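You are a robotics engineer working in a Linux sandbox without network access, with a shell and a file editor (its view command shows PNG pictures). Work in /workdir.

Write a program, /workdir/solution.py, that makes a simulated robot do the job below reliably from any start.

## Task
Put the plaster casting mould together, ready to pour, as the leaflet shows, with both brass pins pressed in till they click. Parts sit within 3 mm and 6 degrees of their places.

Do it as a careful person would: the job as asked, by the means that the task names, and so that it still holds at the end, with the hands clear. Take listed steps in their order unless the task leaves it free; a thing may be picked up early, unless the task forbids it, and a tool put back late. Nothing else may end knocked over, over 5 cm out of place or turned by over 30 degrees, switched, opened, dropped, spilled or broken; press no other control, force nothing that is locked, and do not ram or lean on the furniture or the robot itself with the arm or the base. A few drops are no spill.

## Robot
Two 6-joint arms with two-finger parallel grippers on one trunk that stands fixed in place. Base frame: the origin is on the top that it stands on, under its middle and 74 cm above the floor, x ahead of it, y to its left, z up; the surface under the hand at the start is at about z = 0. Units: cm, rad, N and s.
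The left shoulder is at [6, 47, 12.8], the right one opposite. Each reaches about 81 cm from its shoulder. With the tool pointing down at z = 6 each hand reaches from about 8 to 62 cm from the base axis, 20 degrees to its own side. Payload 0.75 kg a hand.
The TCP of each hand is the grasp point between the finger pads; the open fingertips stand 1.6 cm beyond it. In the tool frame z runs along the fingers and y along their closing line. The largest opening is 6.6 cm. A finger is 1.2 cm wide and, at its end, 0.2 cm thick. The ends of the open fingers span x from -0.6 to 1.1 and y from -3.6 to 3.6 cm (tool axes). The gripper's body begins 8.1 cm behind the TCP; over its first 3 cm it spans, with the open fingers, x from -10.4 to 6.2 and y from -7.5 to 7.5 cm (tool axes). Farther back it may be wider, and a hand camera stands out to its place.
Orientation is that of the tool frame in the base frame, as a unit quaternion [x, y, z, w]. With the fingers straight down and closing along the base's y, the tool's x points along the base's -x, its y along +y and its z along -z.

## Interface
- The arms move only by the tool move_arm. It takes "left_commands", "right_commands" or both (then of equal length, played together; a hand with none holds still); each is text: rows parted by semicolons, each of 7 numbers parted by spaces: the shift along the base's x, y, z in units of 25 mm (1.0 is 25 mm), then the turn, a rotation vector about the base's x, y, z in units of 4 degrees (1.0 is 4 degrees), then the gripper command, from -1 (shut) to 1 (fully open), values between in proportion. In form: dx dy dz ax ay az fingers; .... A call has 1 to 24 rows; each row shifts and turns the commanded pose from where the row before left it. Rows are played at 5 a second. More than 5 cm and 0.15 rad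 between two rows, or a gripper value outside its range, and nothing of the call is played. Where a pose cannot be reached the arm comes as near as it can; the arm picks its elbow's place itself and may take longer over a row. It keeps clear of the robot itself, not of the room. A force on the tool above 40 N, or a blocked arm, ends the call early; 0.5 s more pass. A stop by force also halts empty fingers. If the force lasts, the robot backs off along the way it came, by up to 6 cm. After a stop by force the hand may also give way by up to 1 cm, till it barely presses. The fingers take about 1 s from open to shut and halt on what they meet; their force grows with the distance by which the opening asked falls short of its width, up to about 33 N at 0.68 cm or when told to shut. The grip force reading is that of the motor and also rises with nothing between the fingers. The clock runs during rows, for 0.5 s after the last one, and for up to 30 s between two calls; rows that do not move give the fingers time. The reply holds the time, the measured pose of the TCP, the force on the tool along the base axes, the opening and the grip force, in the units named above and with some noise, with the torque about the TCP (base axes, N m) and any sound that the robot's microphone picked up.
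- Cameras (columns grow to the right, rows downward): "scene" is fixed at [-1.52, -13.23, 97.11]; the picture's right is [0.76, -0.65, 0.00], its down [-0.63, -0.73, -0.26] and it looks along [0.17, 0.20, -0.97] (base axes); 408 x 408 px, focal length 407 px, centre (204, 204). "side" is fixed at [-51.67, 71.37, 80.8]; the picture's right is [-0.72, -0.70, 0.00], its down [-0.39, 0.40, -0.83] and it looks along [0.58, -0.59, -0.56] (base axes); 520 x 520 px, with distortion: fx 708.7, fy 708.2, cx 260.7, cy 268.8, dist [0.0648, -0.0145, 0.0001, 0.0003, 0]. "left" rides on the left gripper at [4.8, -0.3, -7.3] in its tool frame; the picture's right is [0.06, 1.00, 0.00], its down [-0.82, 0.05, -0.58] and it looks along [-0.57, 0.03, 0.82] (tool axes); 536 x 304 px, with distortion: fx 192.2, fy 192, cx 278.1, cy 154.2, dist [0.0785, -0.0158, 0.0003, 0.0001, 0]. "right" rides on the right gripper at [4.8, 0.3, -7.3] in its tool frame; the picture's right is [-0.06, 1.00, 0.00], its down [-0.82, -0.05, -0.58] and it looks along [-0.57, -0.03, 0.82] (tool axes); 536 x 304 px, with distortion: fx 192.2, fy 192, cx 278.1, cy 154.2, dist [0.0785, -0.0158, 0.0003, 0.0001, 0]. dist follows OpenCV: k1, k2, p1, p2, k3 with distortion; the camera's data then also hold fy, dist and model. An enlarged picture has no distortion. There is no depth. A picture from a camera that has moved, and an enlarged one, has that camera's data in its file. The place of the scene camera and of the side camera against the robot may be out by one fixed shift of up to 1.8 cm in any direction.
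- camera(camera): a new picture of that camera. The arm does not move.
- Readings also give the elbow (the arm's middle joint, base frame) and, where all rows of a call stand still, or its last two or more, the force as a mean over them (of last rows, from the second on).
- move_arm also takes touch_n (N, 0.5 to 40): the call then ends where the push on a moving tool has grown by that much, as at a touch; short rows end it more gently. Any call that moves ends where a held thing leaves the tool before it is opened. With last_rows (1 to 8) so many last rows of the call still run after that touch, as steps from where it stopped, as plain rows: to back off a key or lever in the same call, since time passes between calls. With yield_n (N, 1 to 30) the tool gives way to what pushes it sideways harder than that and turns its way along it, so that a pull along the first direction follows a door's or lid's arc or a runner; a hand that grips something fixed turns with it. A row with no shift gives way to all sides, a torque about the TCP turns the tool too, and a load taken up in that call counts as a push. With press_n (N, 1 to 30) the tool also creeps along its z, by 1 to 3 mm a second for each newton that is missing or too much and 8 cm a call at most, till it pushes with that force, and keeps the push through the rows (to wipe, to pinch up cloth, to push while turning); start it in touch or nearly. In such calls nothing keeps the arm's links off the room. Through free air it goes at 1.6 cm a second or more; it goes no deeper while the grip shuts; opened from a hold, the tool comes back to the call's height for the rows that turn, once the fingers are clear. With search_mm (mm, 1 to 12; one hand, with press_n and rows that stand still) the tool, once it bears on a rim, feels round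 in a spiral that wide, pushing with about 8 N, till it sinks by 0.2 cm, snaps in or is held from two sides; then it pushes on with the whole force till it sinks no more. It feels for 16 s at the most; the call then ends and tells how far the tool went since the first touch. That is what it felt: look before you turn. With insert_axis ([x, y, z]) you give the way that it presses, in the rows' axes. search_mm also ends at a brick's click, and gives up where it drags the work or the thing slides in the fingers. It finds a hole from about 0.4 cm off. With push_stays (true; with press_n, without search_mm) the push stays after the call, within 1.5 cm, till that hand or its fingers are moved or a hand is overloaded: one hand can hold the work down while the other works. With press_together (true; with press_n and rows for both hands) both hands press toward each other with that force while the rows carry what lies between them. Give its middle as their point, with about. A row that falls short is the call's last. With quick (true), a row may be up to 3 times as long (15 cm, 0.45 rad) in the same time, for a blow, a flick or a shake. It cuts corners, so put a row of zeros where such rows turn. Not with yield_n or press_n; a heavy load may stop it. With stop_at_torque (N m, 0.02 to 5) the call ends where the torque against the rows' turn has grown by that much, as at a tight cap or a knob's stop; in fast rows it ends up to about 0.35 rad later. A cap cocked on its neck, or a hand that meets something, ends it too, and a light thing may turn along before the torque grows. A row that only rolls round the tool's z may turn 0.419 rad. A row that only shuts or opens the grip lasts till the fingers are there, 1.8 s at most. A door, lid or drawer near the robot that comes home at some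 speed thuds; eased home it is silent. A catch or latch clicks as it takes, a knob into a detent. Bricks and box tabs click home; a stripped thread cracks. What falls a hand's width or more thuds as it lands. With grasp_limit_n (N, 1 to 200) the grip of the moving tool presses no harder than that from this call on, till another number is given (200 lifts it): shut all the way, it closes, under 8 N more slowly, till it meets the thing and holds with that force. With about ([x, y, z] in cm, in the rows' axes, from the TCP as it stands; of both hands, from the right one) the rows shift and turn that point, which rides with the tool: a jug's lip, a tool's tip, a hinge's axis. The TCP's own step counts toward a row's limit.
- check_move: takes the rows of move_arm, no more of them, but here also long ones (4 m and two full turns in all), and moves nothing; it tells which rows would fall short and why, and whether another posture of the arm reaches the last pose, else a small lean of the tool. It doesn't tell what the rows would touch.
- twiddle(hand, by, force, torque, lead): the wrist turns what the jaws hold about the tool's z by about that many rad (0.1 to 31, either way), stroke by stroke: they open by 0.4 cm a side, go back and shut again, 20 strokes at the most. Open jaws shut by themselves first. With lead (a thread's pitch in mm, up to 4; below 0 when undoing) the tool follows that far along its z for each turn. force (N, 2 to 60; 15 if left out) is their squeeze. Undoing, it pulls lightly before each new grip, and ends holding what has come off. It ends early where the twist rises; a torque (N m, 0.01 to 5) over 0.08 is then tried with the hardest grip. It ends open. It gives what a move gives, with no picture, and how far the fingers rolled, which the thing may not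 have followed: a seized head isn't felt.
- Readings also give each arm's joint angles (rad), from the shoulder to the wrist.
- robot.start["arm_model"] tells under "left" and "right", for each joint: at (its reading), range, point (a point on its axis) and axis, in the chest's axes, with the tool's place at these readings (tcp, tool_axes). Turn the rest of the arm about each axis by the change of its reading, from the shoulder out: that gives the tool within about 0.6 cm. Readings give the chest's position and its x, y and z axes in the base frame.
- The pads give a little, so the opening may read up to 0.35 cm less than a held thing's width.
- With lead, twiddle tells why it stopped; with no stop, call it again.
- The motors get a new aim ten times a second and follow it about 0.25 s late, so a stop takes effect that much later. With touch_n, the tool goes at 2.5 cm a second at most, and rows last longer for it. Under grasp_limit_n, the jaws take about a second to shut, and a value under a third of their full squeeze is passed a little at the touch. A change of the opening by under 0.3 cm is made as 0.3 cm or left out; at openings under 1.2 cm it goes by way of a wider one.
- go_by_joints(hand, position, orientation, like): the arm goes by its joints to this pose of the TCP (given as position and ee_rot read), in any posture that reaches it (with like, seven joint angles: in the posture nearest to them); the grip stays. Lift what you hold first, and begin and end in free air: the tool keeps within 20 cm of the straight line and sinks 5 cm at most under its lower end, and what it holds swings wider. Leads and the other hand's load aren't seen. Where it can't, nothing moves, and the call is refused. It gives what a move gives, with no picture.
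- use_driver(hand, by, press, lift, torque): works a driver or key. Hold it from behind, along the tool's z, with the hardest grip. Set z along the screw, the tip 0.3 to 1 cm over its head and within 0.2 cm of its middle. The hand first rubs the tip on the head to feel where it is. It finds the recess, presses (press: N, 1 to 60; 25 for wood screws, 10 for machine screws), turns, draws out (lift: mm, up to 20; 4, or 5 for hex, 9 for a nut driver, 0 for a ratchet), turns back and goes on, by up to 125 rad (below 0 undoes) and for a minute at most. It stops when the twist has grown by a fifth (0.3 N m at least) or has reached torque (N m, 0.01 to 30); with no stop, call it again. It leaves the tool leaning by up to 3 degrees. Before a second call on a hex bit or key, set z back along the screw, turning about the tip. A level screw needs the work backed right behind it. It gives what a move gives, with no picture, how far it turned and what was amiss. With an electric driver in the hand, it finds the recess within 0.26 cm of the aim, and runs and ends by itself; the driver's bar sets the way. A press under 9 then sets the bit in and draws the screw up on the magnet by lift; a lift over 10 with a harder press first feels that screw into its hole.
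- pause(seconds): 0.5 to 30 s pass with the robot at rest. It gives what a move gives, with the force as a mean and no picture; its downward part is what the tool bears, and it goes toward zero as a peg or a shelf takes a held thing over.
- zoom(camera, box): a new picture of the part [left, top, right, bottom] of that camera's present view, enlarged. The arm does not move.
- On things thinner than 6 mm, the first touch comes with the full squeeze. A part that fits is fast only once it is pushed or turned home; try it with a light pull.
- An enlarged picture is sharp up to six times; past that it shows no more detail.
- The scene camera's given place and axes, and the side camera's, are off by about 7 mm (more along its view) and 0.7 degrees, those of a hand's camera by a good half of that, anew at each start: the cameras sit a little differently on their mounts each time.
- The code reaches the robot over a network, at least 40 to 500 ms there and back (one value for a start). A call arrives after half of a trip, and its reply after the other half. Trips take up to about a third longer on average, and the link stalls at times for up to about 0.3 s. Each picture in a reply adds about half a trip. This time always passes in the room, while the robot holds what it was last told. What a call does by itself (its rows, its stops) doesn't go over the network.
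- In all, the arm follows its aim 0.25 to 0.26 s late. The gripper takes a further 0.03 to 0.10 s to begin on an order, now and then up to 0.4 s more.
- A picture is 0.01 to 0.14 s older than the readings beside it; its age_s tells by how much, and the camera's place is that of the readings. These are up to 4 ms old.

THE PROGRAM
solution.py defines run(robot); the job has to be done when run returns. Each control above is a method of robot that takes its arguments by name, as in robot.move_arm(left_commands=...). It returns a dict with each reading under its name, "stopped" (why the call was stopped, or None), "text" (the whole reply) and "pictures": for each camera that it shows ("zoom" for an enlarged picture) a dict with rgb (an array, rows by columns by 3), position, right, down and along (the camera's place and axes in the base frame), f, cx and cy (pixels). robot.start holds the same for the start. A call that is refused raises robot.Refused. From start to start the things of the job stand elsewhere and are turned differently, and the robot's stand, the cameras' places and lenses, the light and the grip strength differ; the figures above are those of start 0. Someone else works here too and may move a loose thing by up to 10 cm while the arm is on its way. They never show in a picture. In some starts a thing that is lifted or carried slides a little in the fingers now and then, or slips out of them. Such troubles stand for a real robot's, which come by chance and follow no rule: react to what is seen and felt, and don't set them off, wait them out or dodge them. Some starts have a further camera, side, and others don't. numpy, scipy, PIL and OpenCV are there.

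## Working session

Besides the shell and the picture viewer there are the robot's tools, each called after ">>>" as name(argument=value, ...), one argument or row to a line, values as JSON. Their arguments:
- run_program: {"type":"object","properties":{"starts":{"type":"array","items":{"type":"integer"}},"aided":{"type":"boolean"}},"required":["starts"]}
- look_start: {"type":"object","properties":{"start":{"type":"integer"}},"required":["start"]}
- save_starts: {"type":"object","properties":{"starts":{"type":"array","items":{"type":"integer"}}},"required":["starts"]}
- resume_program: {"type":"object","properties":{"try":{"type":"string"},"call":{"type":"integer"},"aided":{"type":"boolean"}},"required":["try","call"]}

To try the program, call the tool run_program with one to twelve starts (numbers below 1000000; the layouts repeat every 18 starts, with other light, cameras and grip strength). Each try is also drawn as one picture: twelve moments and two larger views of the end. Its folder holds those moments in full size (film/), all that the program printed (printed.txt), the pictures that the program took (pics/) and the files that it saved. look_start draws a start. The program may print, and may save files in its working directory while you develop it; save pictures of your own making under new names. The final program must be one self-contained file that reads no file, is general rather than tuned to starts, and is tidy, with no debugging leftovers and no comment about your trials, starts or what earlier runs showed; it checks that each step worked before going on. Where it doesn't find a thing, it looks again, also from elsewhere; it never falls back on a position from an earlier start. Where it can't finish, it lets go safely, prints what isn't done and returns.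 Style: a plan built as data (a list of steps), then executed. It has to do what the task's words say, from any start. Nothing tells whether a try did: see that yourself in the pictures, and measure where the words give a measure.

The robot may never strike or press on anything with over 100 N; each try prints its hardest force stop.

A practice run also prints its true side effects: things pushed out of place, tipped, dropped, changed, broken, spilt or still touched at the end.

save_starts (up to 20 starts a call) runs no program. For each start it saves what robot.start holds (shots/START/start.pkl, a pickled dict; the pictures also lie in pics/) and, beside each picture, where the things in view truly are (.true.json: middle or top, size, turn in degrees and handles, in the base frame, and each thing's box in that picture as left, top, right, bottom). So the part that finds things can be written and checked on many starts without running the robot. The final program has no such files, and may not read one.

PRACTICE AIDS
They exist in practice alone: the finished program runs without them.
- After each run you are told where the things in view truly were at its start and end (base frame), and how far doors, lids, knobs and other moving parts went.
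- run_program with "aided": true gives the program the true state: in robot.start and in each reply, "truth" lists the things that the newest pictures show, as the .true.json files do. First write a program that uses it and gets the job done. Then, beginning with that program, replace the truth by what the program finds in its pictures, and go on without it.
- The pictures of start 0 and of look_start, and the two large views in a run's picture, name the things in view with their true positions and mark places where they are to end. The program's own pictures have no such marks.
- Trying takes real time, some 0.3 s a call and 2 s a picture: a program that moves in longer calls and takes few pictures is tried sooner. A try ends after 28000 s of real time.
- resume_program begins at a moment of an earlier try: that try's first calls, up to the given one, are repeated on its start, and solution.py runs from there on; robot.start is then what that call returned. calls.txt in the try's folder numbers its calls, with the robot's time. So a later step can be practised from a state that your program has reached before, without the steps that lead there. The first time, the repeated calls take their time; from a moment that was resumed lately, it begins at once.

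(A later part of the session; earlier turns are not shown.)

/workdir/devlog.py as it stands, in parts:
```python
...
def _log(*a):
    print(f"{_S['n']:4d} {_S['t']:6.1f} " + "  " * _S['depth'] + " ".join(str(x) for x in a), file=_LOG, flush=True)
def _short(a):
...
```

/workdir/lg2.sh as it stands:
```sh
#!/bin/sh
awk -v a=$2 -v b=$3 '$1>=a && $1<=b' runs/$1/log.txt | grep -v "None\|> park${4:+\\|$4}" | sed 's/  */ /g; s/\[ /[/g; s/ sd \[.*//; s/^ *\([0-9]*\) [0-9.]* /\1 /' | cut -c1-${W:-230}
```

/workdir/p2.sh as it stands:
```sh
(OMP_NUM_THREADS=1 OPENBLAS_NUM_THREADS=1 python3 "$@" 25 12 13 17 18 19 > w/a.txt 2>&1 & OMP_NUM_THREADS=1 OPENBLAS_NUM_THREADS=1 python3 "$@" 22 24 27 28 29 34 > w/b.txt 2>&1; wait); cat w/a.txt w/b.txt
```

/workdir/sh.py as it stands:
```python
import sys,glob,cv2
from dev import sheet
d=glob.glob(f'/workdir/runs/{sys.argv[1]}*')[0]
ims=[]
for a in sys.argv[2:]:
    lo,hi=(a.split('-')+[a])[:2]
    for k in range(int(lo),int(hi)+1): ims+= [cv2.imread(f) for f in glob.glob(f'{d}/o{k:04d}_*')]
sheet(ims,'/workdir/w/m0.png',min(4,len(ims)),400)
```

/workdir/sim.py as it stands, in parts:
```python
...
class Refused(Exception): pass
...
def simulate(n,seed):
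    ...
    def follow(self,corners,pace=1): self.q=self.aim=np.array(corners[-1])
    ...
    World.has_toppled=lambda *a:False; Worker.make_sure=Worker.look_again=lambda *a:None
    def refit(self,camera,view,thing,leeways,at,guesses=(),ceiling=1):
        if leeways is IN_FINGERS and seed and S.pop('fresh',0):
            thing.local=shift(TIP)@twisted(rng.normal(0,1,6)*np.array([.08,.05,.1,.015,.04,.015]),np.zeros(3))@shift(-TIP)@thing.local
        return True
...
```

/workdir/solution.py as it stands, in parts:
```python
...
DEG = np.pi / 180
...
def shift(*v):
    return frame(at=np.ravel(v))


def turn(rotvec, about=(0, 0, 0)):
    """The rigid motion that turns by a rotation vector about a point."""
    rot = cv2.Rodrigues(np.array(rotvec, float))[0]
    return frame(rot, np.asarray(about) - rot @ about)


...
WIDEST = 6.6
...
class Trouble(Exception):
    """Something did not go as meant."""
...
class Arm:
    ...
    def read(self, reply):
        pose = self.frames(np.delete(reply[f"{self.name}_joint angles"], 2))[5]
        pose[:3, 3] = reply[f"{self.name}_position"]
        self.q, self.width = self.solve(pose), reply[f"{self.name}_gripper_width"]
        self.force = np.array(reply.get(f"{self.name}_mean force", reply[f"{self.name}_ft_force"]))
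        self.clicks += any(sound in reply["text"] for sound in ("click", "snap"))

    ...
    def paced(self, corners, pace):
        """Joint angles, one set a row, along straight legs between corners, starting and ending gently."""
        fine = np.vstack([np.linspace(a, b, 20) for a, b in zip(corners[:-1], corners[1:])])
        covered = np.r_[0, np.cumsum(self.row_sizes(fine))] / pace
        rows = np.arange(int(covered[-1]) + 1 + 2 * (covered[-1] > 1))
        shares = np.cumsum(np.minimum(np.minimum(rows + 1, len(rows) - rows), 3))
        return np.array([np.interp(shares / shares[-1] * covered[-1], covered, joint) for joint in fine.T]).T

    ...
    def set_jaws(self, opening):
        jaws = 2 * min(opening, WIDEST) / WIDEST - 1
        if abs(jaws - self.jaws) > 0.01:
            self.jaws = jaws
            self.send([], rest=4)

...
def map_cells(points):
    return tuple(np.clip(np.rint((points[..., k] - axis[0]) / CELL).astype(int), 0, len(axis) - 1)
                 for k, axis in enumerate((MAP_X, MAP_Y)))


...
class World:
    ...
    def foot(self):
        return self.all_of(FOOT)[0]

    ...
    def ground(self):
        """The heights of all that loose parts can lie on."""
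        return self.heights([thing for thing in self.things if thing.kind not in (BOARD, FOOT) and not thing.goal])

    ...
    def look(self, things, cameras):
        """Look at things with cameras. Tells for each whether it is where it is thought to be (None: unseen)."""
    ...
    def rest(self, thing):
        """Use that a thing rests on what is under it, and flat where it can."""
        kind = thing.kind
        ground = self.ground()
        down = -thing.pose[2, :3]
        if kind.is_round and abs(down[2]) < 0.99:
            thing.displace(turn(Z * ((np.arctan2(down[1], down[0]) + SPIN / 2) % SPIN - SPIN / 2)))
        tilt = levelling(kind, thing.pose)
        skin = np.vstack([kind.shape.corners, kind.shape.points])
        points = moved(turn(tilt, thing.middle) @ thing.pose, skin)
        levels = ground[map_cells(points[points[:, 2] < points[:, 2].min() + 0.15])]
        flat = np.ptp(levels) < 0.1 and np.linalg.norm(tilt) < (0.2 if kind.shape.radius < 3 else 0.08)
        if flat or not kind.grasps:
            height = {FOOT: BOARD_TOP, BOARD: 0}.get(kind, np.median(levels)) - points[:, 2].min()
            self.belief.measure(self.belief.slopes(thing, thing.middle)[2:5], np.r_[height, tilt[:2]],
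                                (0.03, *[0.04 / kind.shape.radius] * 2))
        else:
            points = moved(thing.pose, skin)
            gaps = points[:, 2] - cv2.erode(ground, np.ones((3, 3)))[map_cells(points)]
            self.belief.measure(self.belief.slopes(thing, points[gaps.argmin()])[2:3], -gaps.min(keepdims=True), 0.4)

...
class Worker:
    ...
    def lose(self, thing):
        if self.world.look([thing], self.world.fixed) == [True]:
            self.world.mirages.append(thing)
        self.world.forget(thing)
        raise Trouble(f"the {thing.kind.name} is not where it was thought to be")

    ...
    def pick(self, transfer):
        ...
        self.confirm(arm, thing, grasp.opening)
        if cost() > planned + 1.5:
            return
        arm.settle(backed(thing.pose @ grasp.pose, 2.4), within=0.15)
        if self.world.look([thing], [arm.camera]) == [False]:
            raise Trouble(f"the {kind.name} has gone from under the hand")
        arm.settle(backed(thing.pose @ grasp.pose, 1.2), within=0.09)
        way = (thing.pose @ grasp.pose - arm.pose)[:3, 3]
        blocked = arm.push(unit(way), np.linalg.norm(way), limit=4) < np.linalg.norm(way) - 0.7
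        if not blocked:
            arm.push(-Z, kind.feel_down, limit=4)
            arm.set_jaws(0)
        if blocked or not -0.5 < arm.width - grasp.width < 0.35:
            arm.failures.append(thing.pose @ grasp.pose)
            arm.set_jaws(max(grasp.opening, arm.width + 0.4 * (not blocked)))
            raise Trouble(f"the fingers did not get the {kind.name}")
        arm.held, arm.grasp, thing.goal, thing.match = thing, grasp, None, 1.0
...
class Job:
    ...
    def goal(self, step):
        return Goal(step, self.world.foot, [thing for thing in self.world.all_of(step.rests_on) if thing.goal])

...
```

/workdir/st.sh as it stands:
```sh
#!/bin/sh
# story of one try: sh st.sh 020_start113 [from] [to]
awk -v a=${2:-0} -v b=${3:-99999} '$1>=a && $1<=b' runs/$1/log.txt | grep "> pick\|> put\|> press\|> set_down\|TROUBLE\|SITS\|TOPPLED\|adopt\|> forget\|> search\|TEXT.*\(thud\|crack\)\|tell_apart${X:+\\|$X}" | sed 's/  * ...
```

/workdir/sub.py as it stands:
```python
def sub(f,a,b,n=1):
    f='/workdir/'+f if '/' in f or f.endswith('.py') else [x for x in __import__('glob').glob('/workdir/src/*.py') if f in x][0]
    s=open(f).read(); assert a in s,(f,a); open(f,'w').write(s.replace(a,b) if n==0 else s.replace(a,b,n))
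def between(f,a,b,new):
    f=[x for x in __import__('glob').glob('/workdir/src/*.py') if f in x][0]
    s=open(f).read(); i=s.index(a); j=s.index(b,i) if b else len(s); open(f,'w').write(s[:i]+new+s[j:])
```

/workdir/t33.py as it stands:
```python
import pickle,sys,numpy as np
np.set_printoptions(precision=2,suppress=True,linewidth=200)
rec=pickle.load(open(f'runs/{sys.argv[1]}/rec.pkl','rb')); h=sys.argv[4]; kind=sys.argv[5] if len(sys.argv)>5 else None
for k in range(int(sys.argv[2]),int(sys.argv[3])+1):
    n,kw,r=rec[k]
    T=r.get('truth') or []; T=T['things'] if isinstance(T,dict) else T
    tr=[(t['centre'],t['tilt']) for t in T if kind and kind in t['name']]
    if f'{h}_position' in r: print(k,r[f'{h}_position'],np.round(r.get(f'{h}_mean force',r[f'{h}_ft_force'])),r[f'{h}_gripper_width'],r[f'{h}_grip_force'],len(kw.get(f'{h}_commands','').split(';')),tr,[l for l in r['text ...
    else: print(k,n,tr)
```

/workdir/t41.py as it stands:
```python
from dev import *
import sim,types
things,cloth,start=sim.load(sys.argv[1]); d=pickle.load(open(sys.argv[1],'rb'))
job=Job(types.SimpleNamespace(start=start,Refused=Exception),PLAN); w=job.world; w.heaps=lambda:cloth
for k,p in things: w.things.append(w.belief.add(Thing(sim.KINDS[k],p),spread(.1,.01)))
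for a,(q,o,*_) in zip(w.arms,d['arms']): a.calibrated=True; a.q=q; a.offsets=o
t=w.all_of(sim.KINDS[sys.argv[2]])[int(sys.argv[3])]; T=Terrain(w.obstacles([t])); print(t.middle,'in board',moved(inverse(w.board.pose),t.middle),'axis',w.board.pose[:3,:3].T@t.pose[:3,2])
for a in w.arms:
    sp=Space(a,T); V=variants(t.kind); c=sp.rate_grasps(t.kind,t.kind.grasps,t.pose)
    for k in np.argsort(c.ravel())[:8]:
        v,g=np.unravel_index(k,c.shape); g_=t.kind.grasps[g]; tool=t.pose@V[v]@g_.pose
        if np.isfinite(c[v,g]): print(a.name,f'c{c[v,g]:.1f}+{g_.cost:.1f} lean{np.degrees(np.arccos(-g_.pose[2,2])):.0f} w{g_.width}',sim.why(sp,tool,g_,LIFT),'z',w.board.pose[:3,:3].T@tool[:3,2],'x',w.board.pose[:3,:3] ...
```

```bash
cd /workdir && sh st.sh 021_start140 140 200 | cut -c1-170; ls runs/021_start140/world*; python3 t41.py runs/021_start140/world0147.pkl pin 1;  sh st.sh 021_start137 30 120 | cut -c1-170; sh lg2.sh 021_start137 70 93 identify | cut -c1-200;  sh lg2.sh 021_start141 55 83 identify | cut -c1-200
```

```text
143 SITS first pin [0. 0. 0.] 0.0deg TRUE [0. 0. -0.] t178
147 TROUBLE no way was found to bring the second pin
156 TROUBLE no way was found to bring the second pin
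163 (pin@[61.4 -37. 1.6] cost 4.0 right lean 47 w1.2 )
182 > put right G([55.52 -13.37 2.6 ])
runs/021_start140/world0036.pkl
runs/021_start140/world0147.pkl
runs/021_start140/world0153.pkl
runs/021_start140/world0156.pkl
runs/021_start140/world0163.pkl
runs/021_start140/world0601.pkl
[55.61 -2.58  4.6 ] in board [ 5.34 -4.08  4.61] axis [-0.  0.  1.]
right c0.0+2.2 lean39 w1.2 (tilt39 f1.27@0 b2.9 q6:0.37 s0.0) z [ 0.55 -0.31 -0.78] x [ 0.67 -0.39  0.63]
right c0.0+2.2 lean39 w1.2 (tilt39 f1.27@0 b2.2 q6:0.25 s0.0) z [ 0.32 -0.54 -0.78] x [ 0.39 -0.67  0.63]
right c0.1+2.2 lean39 w1.2 (tilt39 f1.27@0 b2.9 q2:0.32 s0.1) z [ 0.61 -0.16 -0.78] x [ 0.75 -0.2   0.63]
right c0.2+2.1 lean30 w1.2 (tilt30 f1.37@0 b1.8 q6:0.15 s0.2) z [ 0.25 -0.43 -0.87] x [ 0.43 -0.75  0.5 ]
right c0.3+2.2 lean39 w1.2 (tilt39 f1.27@0 b4.4 q2:0.38 s0.0) z [ 0.55 -0.31 -0.78] x [-0.67  0.39 -0.63]
right c0.3+2.2 lean39 w1.2 (tilt39 f1.27@0 b2.2 q5:0.37 s0.0) z [ 0.32 -0.54 -0.78] x [-0.39  0.67 -0.63]
right c0.3+0.3 lean47 w1.2 (tilt47 f1.20@0 b3.0 q2:0.35 s0.0) z [ 0.71 -0.19 -0.68] x [-0.66  0.18 -0.73]
right c0.3+2.2 lean39 w1.2 (tilt39 f1.27@0 b4.4 q5:0.32 s0.1) z [ 0.45 -0.44 -0.78] x [-0.55  0.55 -0.63]
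left c0.5+0.3 lean47 w1.2 (tilt47 f1.20@0 b1.7 q5:0.26 s0.2) z [-0.63 -0.37 -0.68] x [ 0.59  0.34 -0.73]
left c0.7+2.2 lean39 w1.2 (tilt39 f1.27@0 b1.8 q3:0.23 s0.4) z [-0.44 -0.45 -0.78] x [ 0.55  0.55 -0.63]
left c1.0+0.3 lean47 w1.2 (tilt47 f1.20@0 b2.2 q5:0.13 s0.7) z [-0.52 -0.52 -0.68] x [ 0.48  0.48 -0.73]
left c1.0+2.2 lean39 w1.2 (tilt39 f1.27@0 b2.4 q3:0.15 s0.7) z [-0.54 -0.32 -0.78] x [ 0.67  0.39 -0.63]
left c1.9+0.3 lean47 w1.2 (tilt47 f1.20@0 b1.0 q2:0.20 s0.5) z [-0.71 -0.19 -0.68] x [ 0.66  0.18 -0.73]
left c2.1+2.2 lean39 w1.2 (tilt39 f1.27@0 b0.9 q3:0.23 s0.4) z [-0.54 -0.32 -0.78] x [-0.67 -0.39  0.63]
left c2.4+0.3 lean47 w1.2 (tilt47 f1.20@0 b0.7 q5:0.23 s0.3) z [-0.37 -0.63 -0.68] x [-0.34 -0.59  0.73]
left c2.6+2.2 lean39 w1.2 (tilt39 f1.27@0 b0.7 q3:0.24 s0.4) z [-0.31 -0.55 -0.78] x [-0.39 -0.67  0.63]
39 (pin@[33.1 -1.6 0.6] cost 9.9 right lean 90 w4.0 stop P([14.9 -31.6 1.8]
64 > set_down right 3 poses
80 (pin@[13.4 -30.6 1.8] cost 2.0 right lean 47 w1.2 )
92 TROUBLE the fingers did not get the pin
105 (pin@[13.3 -30.6 1.8] cost 2.3 right lean 61 w1.2 )
77 push 3.00 lim 4 -> 1.76 -1,-1,-3.6|0,1,2 0,-1,-7.2|-1,1,2 0,-1,-10.4|-1,1,3 1,-1,-13.6|-1,1,2 1,-1,-16.4|-0,1,2 1,-1,-17.6|-1,-2,10 1,-0,-17.6|-2,-6,21 1,0,-17.6|-4,-6,23 2,0,-17.7|-0,-4,1
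78 jaws 4.90 -> 4.89
80 > advance first pin
80 > make_sure pin@[7.2 -12.4 1.8]
80 > make_sure pin@[13.4 -30.6 1.8]
80 > pick T(pin@[13.4 -30.6 1.8] cost 2.0 right lean 47 w1.2 )
80 > travel right P([17.7 -33.1 6.7] z[-0.59 0.34 -0.73] x[0.63 -0.37 -0.68]) 2.10
81 jaws 2.10 -> 2.08
83 jaws 2.10 -> 2.08
84 o48 right pin True q0.83 seen1.00 d0 mm [-0.3 -0. -0.3] deg [-0.4 -0.6 -0.5]
84 o49 right half True q0.56 seen0.68 d2 mm [1. 1.1 1. ] deg [0.3 -0.1 -0.2]
84 o50 right half True q0.70 seen0.42 d0 mm [-0.8 -0.1 -0.7] deg [-0.1 -0. 0. ]
85 settle 1 calls miss mm [-0.5 1. -0. ] 0.3deg
86 o51 right pin True q0.83 seen1.00 d0 mm [-0.2 -0. -0.2] deg [-0.1 -0.2 -0.1]
87 settle 1 calls miss mm [-0.3 -0.2 0.2] 0.3deg
92 push 1.21 lim 4 -> 0.34 -1,1,-1.4|2,-0,3 -2,1,-2.0|2,-0,2 -2,1,-2.1|1,-0,2 -2,1,-2.2|2,-0,2 -2,1,-1.2|-1,0,-4
92 jaws 2.10 -> 2.08
92 TROUBLE the fingers did not get the pin
92 > take_stock
92 > get_clear right
93 > get_clear left
93 > survey
56 settle 1 calls miss mm [2.1 0.7 0.2] 0.2deg
56 > lower_and_leave right 3.00
66 push 3.00 lim 4 -> 2.11 0,-0,-3.0|1,-0,1 0,0,-5.2|1,0,1 -0,0,-8.2|1,0,2 0,0,-11.2|1,-0,2 0,1,-15.1|1,0,2 0,1,-18.6|1,0,2 0,1,-20.6|1,1,3 0,1,-20.8|-1,-0,6 1,1,-21.1|3,1,11 1,1,-20.8|-2,-1,0
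67 jaws 6.60 -> 6.58
69 > advance first pin
69 > make_sure pin@[50.8 1.7 1.7]
69 > make_sure pin@[45.3 -11.4 1.8]
69 > pick T(pin@[50.8 1.7 1.7] cost 4.7 left lean 54 w1.2 )
69 > travel left P([45.9 1.5 6.7] z[0.58 0.03 -0.81] x[0.81 0.04 0.58]) 2.10
71 jaws 2.10 -> 2.13
73 jaws 2.10 -> 2.13
74 o61 left pin True q0.88 seen1.00 d5 mm [1.3 -5. -2.8] deg [0.9 -0.6 1. ]
74 o62 left foot True q0.74 seen0.48 d2 mm [0.8 -0.4 0.3] deg [-0.1 0. 0.1]
76 settle 2 calls miss mm [-0.1 0.2 -1.9] 0.7deg
77 o63 left pin True q0.79 seen1.00 d0 mm [0.1 0.1 -0.2] deg [-0. 0.1 -0.4]
79 settle 2 calls miss mm [0.4 0.2 0. ] 0.1deg
82 push 1.18 lim 4 -> 0.07 2,-2,0.9|-7,9,1 2,-2,0.8|-9,9,4 3,-1,1.1|-4,4,-0
82 jaws 2.13 -> 2.13
82 TROUBLE the fingers did not get the pin
82 > take_stock
82 > get_clear right
82 > get_clear left
83 > survey
```

```bash
cd /workdir && sh st.sh 021_start140 17 200 | cut -c1-170; python3 t41.py runs/021_start140/world0147.pkl pin 0 | head -8;  sh lg2.sh 021_start140 143 165 'identify\|half\|collar\|clamp\|funnel' | cut -c1-200
```

```text
36 (pin@[41.1 -3.9 1.8] cost 8.4 right lean 90 w4.0 stop P([61.2 -39. 1.8]
60 > set_down right 2 poses
78 (pin@[61.5 -37. 1.8] cost 1.8 right lean 47 w1.2 )
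81 (pin@[38.9 -7. 1.8] cost 12.9 right lean 60 w1.2 )
101 > put right G([55.62 -2.54 2.6 ])
125 SITS first pin [-1.4 -0.4 6.9] 0.8deg TRUE [-1. -1. 6.] t177
125 > press pin@[55.6 -2.7 5.3]
143 SITS first pin [0. 0. 0.] 0.0deg TRUE [0. 0. -0.] t178
147 TROUBLE no way was found to bring the second pin
156 TROUBLE no way was found to bring the second pin
163 (pin@[61.4 -37. 1.6] cost 4.0 right lean 47 w1.2 )
182 > put right G([55.52 -13.37 2.6 ])
[ 61.45 -36.46   1.08] in board [-28.47 -10.28   1.1 ] axis [-1.   -0.04 -0.08]
143 SITS first pin [0. 0. 0.] 0.0deg TRUE [0. 0. -0.] t178 footerr [-0. 0. -0.]
143 > advance second pin
143 > make_sure pin@[61.4 -36.5 0.9]
143 > look_again pin@[61.4 -36.5 0.9]
143 > travel right P([60.7 -39.5 8.9] z[0.06 0.34 -0.94] x[-0.16 -0.93 -0.34]) 6.60
146 jaws 6.60 -> 6.55
147 o79 right pin True q0.75 seen0.51 d2 mm [0.4 0.5 2.2] deg [2.4 0.8 0.3]
147 TROUBLE no way was found to bring the second pin
147 > take_stock
147 > get_clear right
147 > get_clear left
147 > survey
153 o80 scene foot True q0.79 seen1.00 d0 mm [-0. 0.1 0.1] deg [-0. 0. -0.]
153 o88 scene pin True q0.75 seen0.66 d0 mm [-0.2 -0.3 0.1] deg [0.3 -0.2 0. ]
153 > advance second pin
153 > make_sure pin@[61.5 -36.5 1.1]
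153 > look_again pin@[61.5 -36.5 1.1]
153 > travel right P([59.4 -38.4 9.2] z[0.26 0.22 -0.94] x[0.72 0.6 0.34]) 6.60
155 jaws 6.60 -> 6.55
156 o89 right pin True q0.86 seen0.93 d8 mm [-1.1 -5.1 3.2] deg [-2.3 -0.7 -0.6]
156 TROUBLE no way was found to bring the second pin
156 > take_stock
156 > get_clear right
156 > get_clear left
156 > survey
163 o90 scene foot True q0.79 seen1.00 d0 mm [-0. 0.1 0.1] deg [-0. 0. -0.]
163 o97 scene pin True q0.66 seen1.00 d2 mm [-0.2 -1.2 1.6] deg [-1.9 0.7 -0.2]
163 o98 scene pin True q0.75 seen0.66 d0 mm [-0.1 -0.1 0. ] deg [0.1 -0.1 0. ]
163 > advance second pin
163 > make_sure pin@[61.4 -37. 1.6]
163 > pick T(pin@[61.4 -37. 1.6] cost 4.0 right lean 47 w1.2 )
163 > travel right P([61.6 -42.5 6. ] z[-0.02 0.69 -0.73] x[0. 0.73 0.69]) 2.10
164 jaws 2.10 -> 2.08
165 jaws 2.10 -> 2.08
```

```bash
cd /workdir && awk '$1>=60 && $1<=143' runs/021_start140/log.txt | grep -i 'pin\|push' | cut -c1-200 | head -24; python3 t33.py 021_start140 74 84 right pin | cut -c1-200; python3 sh.py 021_start140 $(awk '$1>=78 && $1<=81' runs/021_start140/log.txt | grep -o ' o[0-9]* ' | tr -d 'o ' | sed -n '1p;$p' | paste -sd-)
```

```text
  60  157.8     o52 right pin True q0.81 seen0.98 d0 mm [ 0.3 -0.1  0.1] deg [ 0.1  0.2 -0.4] sd [0.3 0.3 0.6]
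  75  183.5       push 3.00 lim 4 -> 1.60  0,1,-1.3|1,1,2 -0,0,-3.3|-1,-0,1 -0,0,-5.3|-1,0,1 0,0,-6.3|0,0,2 0,0,-8.2|-0,-0,2 1,0,-8.7|2,1,2 -1,-0,-15.4|-0,0,2 1,-0,-15.9|4,1,7 2,-0,-16.0|4,1,8 3,1,-13
  78  190.2 > advance first pin
  78  190.2   > make_sure pin@[ 61.5 -37.    1.8]
  78  190.2   > make_sure pin@[38.8 -7.2  1.8]
  78  190.2   > pick T(pin@[ 61.5 -37.    1.8] cost 1.8 right lean 47 w1.2 )
  81  197.8     o53 right pin True q0.82 seen1.00 d6 mm [ -1.6   8.3 -13. ] deg [12.   1.1  0.7] sd [0.4 1.5 2.9]
  81  197.8 > advance first pin
  81  197.8   > make_sure pin@[ 61.5 -36.5   1. ]
  81  197.8   > make_sure pin@[38.9 -7.   1.8]
  81  197.8   > pick T(pin@[38.9 -7.   1.8] cost 12.9 right lean 60 w1.2 )
  83  208.8     o55 right pin True q0.89 seen1.00 d1 mm [1.  0.7 0.1] deg [ 0.3 -0.1 -0.8] sd [0.3 0.4 0.9]
  85  211.2     o56 right pin True q0.90 seen1.00 d1 mm [ 0.2 -0.3 -0.3] deg [ 0.  -0.  -0.3] sd [0.2 0.3 0.7]
  95  224.6     push 1.20 lim 4 -> 0.70  -1,1,-2.0|-5,-4,1 -1,2,-2.9|-4,-4,1 -1,2,-4.5|-4,-4,1 -1,3,-5.6|-4,-4,2 -1,4,-5.7|-5,-6,4 -1,4,-5.8|-5,-7,8 -1,5,-5.1|2,1,-0
  98  229.1     push 0.25 lim 4 -> 0.09  0,1,-0.6|1,0,4 -0,0,-0.9|-0,-0,10 0,2,-0.1|3,2,-0
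 101  233.3     o57 right pin True q0.83 seen0.97 d2 mm [2.1 1.8 0.5] deg [-0.4 -0.6 -0.3] sd [0.3 0.3 0.7]
 104  241.1     o58 right pin True q0.76 seen1.00 d0 mm [-0.  -0.  -0.1] deg [ 0.5  0.5 -0.2] sd [0.3 0.7 0.2]
 105  241.1     o61 scene pin True q0.67 seen1.00 d13 mm [ 1.6  0.1 -0.3] deg [ 0.3  2.3 -2.6] sd [0.3 0.3 1. ]
 106  241.1     o63 side pin True q0.76 seen0.41 d2 mm [ 0.4  0.3 -0.6] deg [-0.3  0.9 -0.9] sd [0.8 1.7 2.2]
 109  246.0     o64 right pin True q0.82 seen1.00 d1 mm [-0.1  0.   0.1] deg [-0.1 -0.4 -0.1] sd [0.3 0.5 0.2]
 112  249.2     o66 right pin True q0.84 seen1.00 d1 mm [-0.2  0.   0.1] deg [-0.  -0.3 -0.1] sd [0.3 0.4 0.2]
 112  249.2     HELD pin right true-believed [ 0.3 -0.1  0.3] ray [ 0.2   0.98 -0.04] closing [-0.98  0.2  -0.05] tilt 178 vs 0.2 axis [ 0. -0.  1.]
 118  258.1     push 0.91 lim 5 -> 0.95  1,-1,-3.4|1,1,2 -0,-1,-6.7|-2,0,3 -0,-1,-8.1|-3,-1,4 -0,-1,-8.2|-3,-1,4 0,-1,-9.5|1,1,6 -1,-1,-11.6|1,1,-1
 121  264.0     > inspect right pin@[55.6 -2.7  5.2]
74 [61.89, -37.03, 3.0] [4. 1. 8.] 3.9 23.2 3 [([61.4, -37.1, 1.8], 90), ([38.9, -7.1, 1.8], 90)] []
75 [62.06, -36.96, 3.29] [-2. -0. -1.] 3.9 22.5 6 [([61.6, -37.0, 2.1], 90), ([38.9, -7.1, 1.8], 90)] []
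76 [62.15, -36.96, 3.3] [2. 0. 0.] 4.9 0.0 4 [([61.4, -37.0, 1.8], 90), ([38.9, -7.1, 1.8], 90)] []
77 [61.93, -36.84, 5.28] [ 0. -0. -3.] 4.9 0.0 8 [([61.4, -37.0, 1.8], 90), ([38.9, -7.1, 1.8], 90)] []
78 [61.6, -36.81, 8.29] [-0. -0. -3.] 4.9 0.1 6 [([61.4, -37.0, 1.8], 90), ([38.9, -7.1, 1.8], 90)] []
79 [61.64, -36.75, 8.58] [ 4.  1. -2.] 2.1 0.0 4 [([61.4, -37.0, 1.8], 90), ([38.9, -7.1, 1.8], 90)] []
80 [61.61, -42.49, 6.01] [ 2. -1.  2.] 2.1 0.1 23 [([61.4, -37.0, 1.8], 90), ([38.9, -7.1, 1.8], 90)] []
81 camera [([61.4, -37.0, 1.8], 90), ([38.9, -7.1, 1.8], 90)]
82 [39.88, -10.52, 7.0] [1. 0. 2.] 2.1 0.0 24 [([61.4, -37.0, 1.8], 90), ([38.9, -7.1, 1.8], 90)] []
83 camera [([61.4, -37.0, 1.8], 90), ([38.9, -7.1, 1.8], 90)]
84 [39.48, -9.26, 4.4] [-4. -4.  0.] 2.1 0.0 6 [([61.4, -37.0, 1.8], 90), ([38.9, -7.1, 1.8], 90)] []
```

View /workdir/w/m0.png

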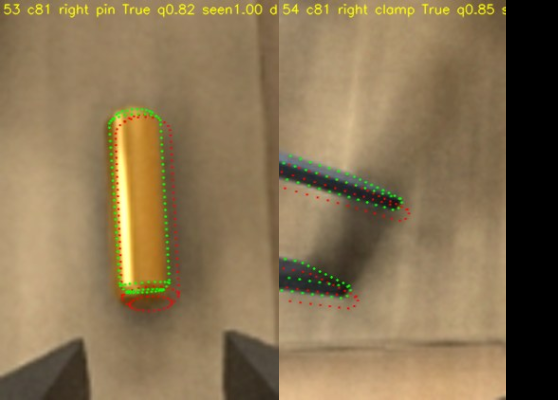

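```bash
cd /workdir && cat build.sh && cat > e1.py <<'E'
from sub import *
sub('50_','''        flat = np.ptp(levels) < 0.1 and np.linalg.norm(tilt) < (0.2 if kind.shape.radius < 3 else 0.08)
        if flat or not kind.grasps:''','''        most = (0.2 if kind.shape.radius < 3 else 0.08) * (2 if np.ptp(ground[map_cells(points)]) < 0.1 else 1)
        if (np.ptp(levels) < 0.1 and np.linalg.norm(tilt) < most) or not kind.grasps:''')
sub('70_','''        if self.world.look([thing], self.world.fixed) == [True]:
            self.world.mirages''','''        if self.world.look([thing], self.world.fixed) != [False]:
            self.world.mirages''')
sub('70_','np.linalg.norm(way), limit=4) <','np.linalg.norm(way), limit=7) <')
sub('sim.py','def refit(self,camera,view,thing,leeways,at,guesses=(),ceiling=1):','def refit(self,camera,view,thing,leeways,guesses=(),at=None,ceiling=1):')
E
python3 e1.py
cat > faults.py <<'E'


# ================================================================== practice faults (not in the final program)
_put0 = Worker.put
def _put(self, arm, goal):
    if 'dice' not in _S:
        _S['dice'] = d = np.random.default_rng(int(1000 * abs(_REC[0][2]["left_position"][0]) + 100 * abs(_REC[0][2]["right_position"][1])))
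        _S['drops'] = {str(d.choice(["first half", "second half"])), str(d.choice(["collar", "collar", "funnel"]))}
        _S['shove'] = str(d.choice(["second pin", "first half", "first clamp", "second clamp", "funnel", "none", "none"]))
        print("faults", _S['drops'], _S['shove'])
    d, w = _S['dice'], self.world
    if goal.step.name == _S['shove']:
        _S['shove'] = None; a = d.uniform(0, 6.28); _log("INJECT shove")
        w.foot.local = shift(1.5 * np.cos(a), 1.5 * np.sin(a), 0) @ w.foot.local @ turn(Z * d.uniform(-5, 5) * DEG)
    if goal.step.name in _S['drops']:
        _S['drops'].discard(goal.step.name); follow = arm.follow
        def part(corners, pace=1.0):
            path = arm.paced([arm.q, *corners], 1.0); del arm.follow
            arm.follow(path[:max(2, int(len(path) * d.uniform(0.15, 0.85)))]); _log("INJECT drop", _short(arm.held))
            arm.set_jaws(WIDEST); arm.set_jaws(0); raise Trouble("injected drop")
        arm.follow = part
    return _put0(self, arm, goal)
Worker.put = _put
E
cat > build.sh <<'E'
#!/bin/sh
cd /workdir; cat src/*.py > solution.py
[ "$1" = final ] || cat devlog.py >> solution.py
[ "$1" = faults ] && cat faults.py >> solution.py
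python3 -c "import ast;ast.parse(open('solution.py').read())"
E
sh build.sh; sh p2.sh sim.py brief seed=1 2>&1 | tail -22
```

```text
#!/bin/sh
# sh build.sh [final]
cd /workdir
if [ "$1" = final ]; then cat src/*.py > solution.py; else cat src/*.py devlog.py > solution.py; fi
python3 -c "import ast;ast.parse(open('solution.py').read())" && wc -l solution.py
25 (7) s1 14s cl:r90w2c8.0 n=10
12 (12) s1 21s n=11
13 (13) s1 16s n=10
17 (17) s1 11s n=10
18 (0) s1 14s cl:l32w3c7.7 n=8
19 (1) s1 20s n=11
22 (4) s1 22s cl:l90w2c7.9 n=11
24 (6) s1 70s ha:l40w3c21.4> ha:r60w5c10.0 cl:r105w3c20.2> n=14
27 (9) s1 18s n=11
28 (10) s1 18s n=11
29 (11) s1 24s cl:l32w3c7.7 n=11
34 (16) s1 10s n=8
```

```bash
cd /workdir && sh build.sh faults && python3 -c "import solution"
```

```text
(no output)
```

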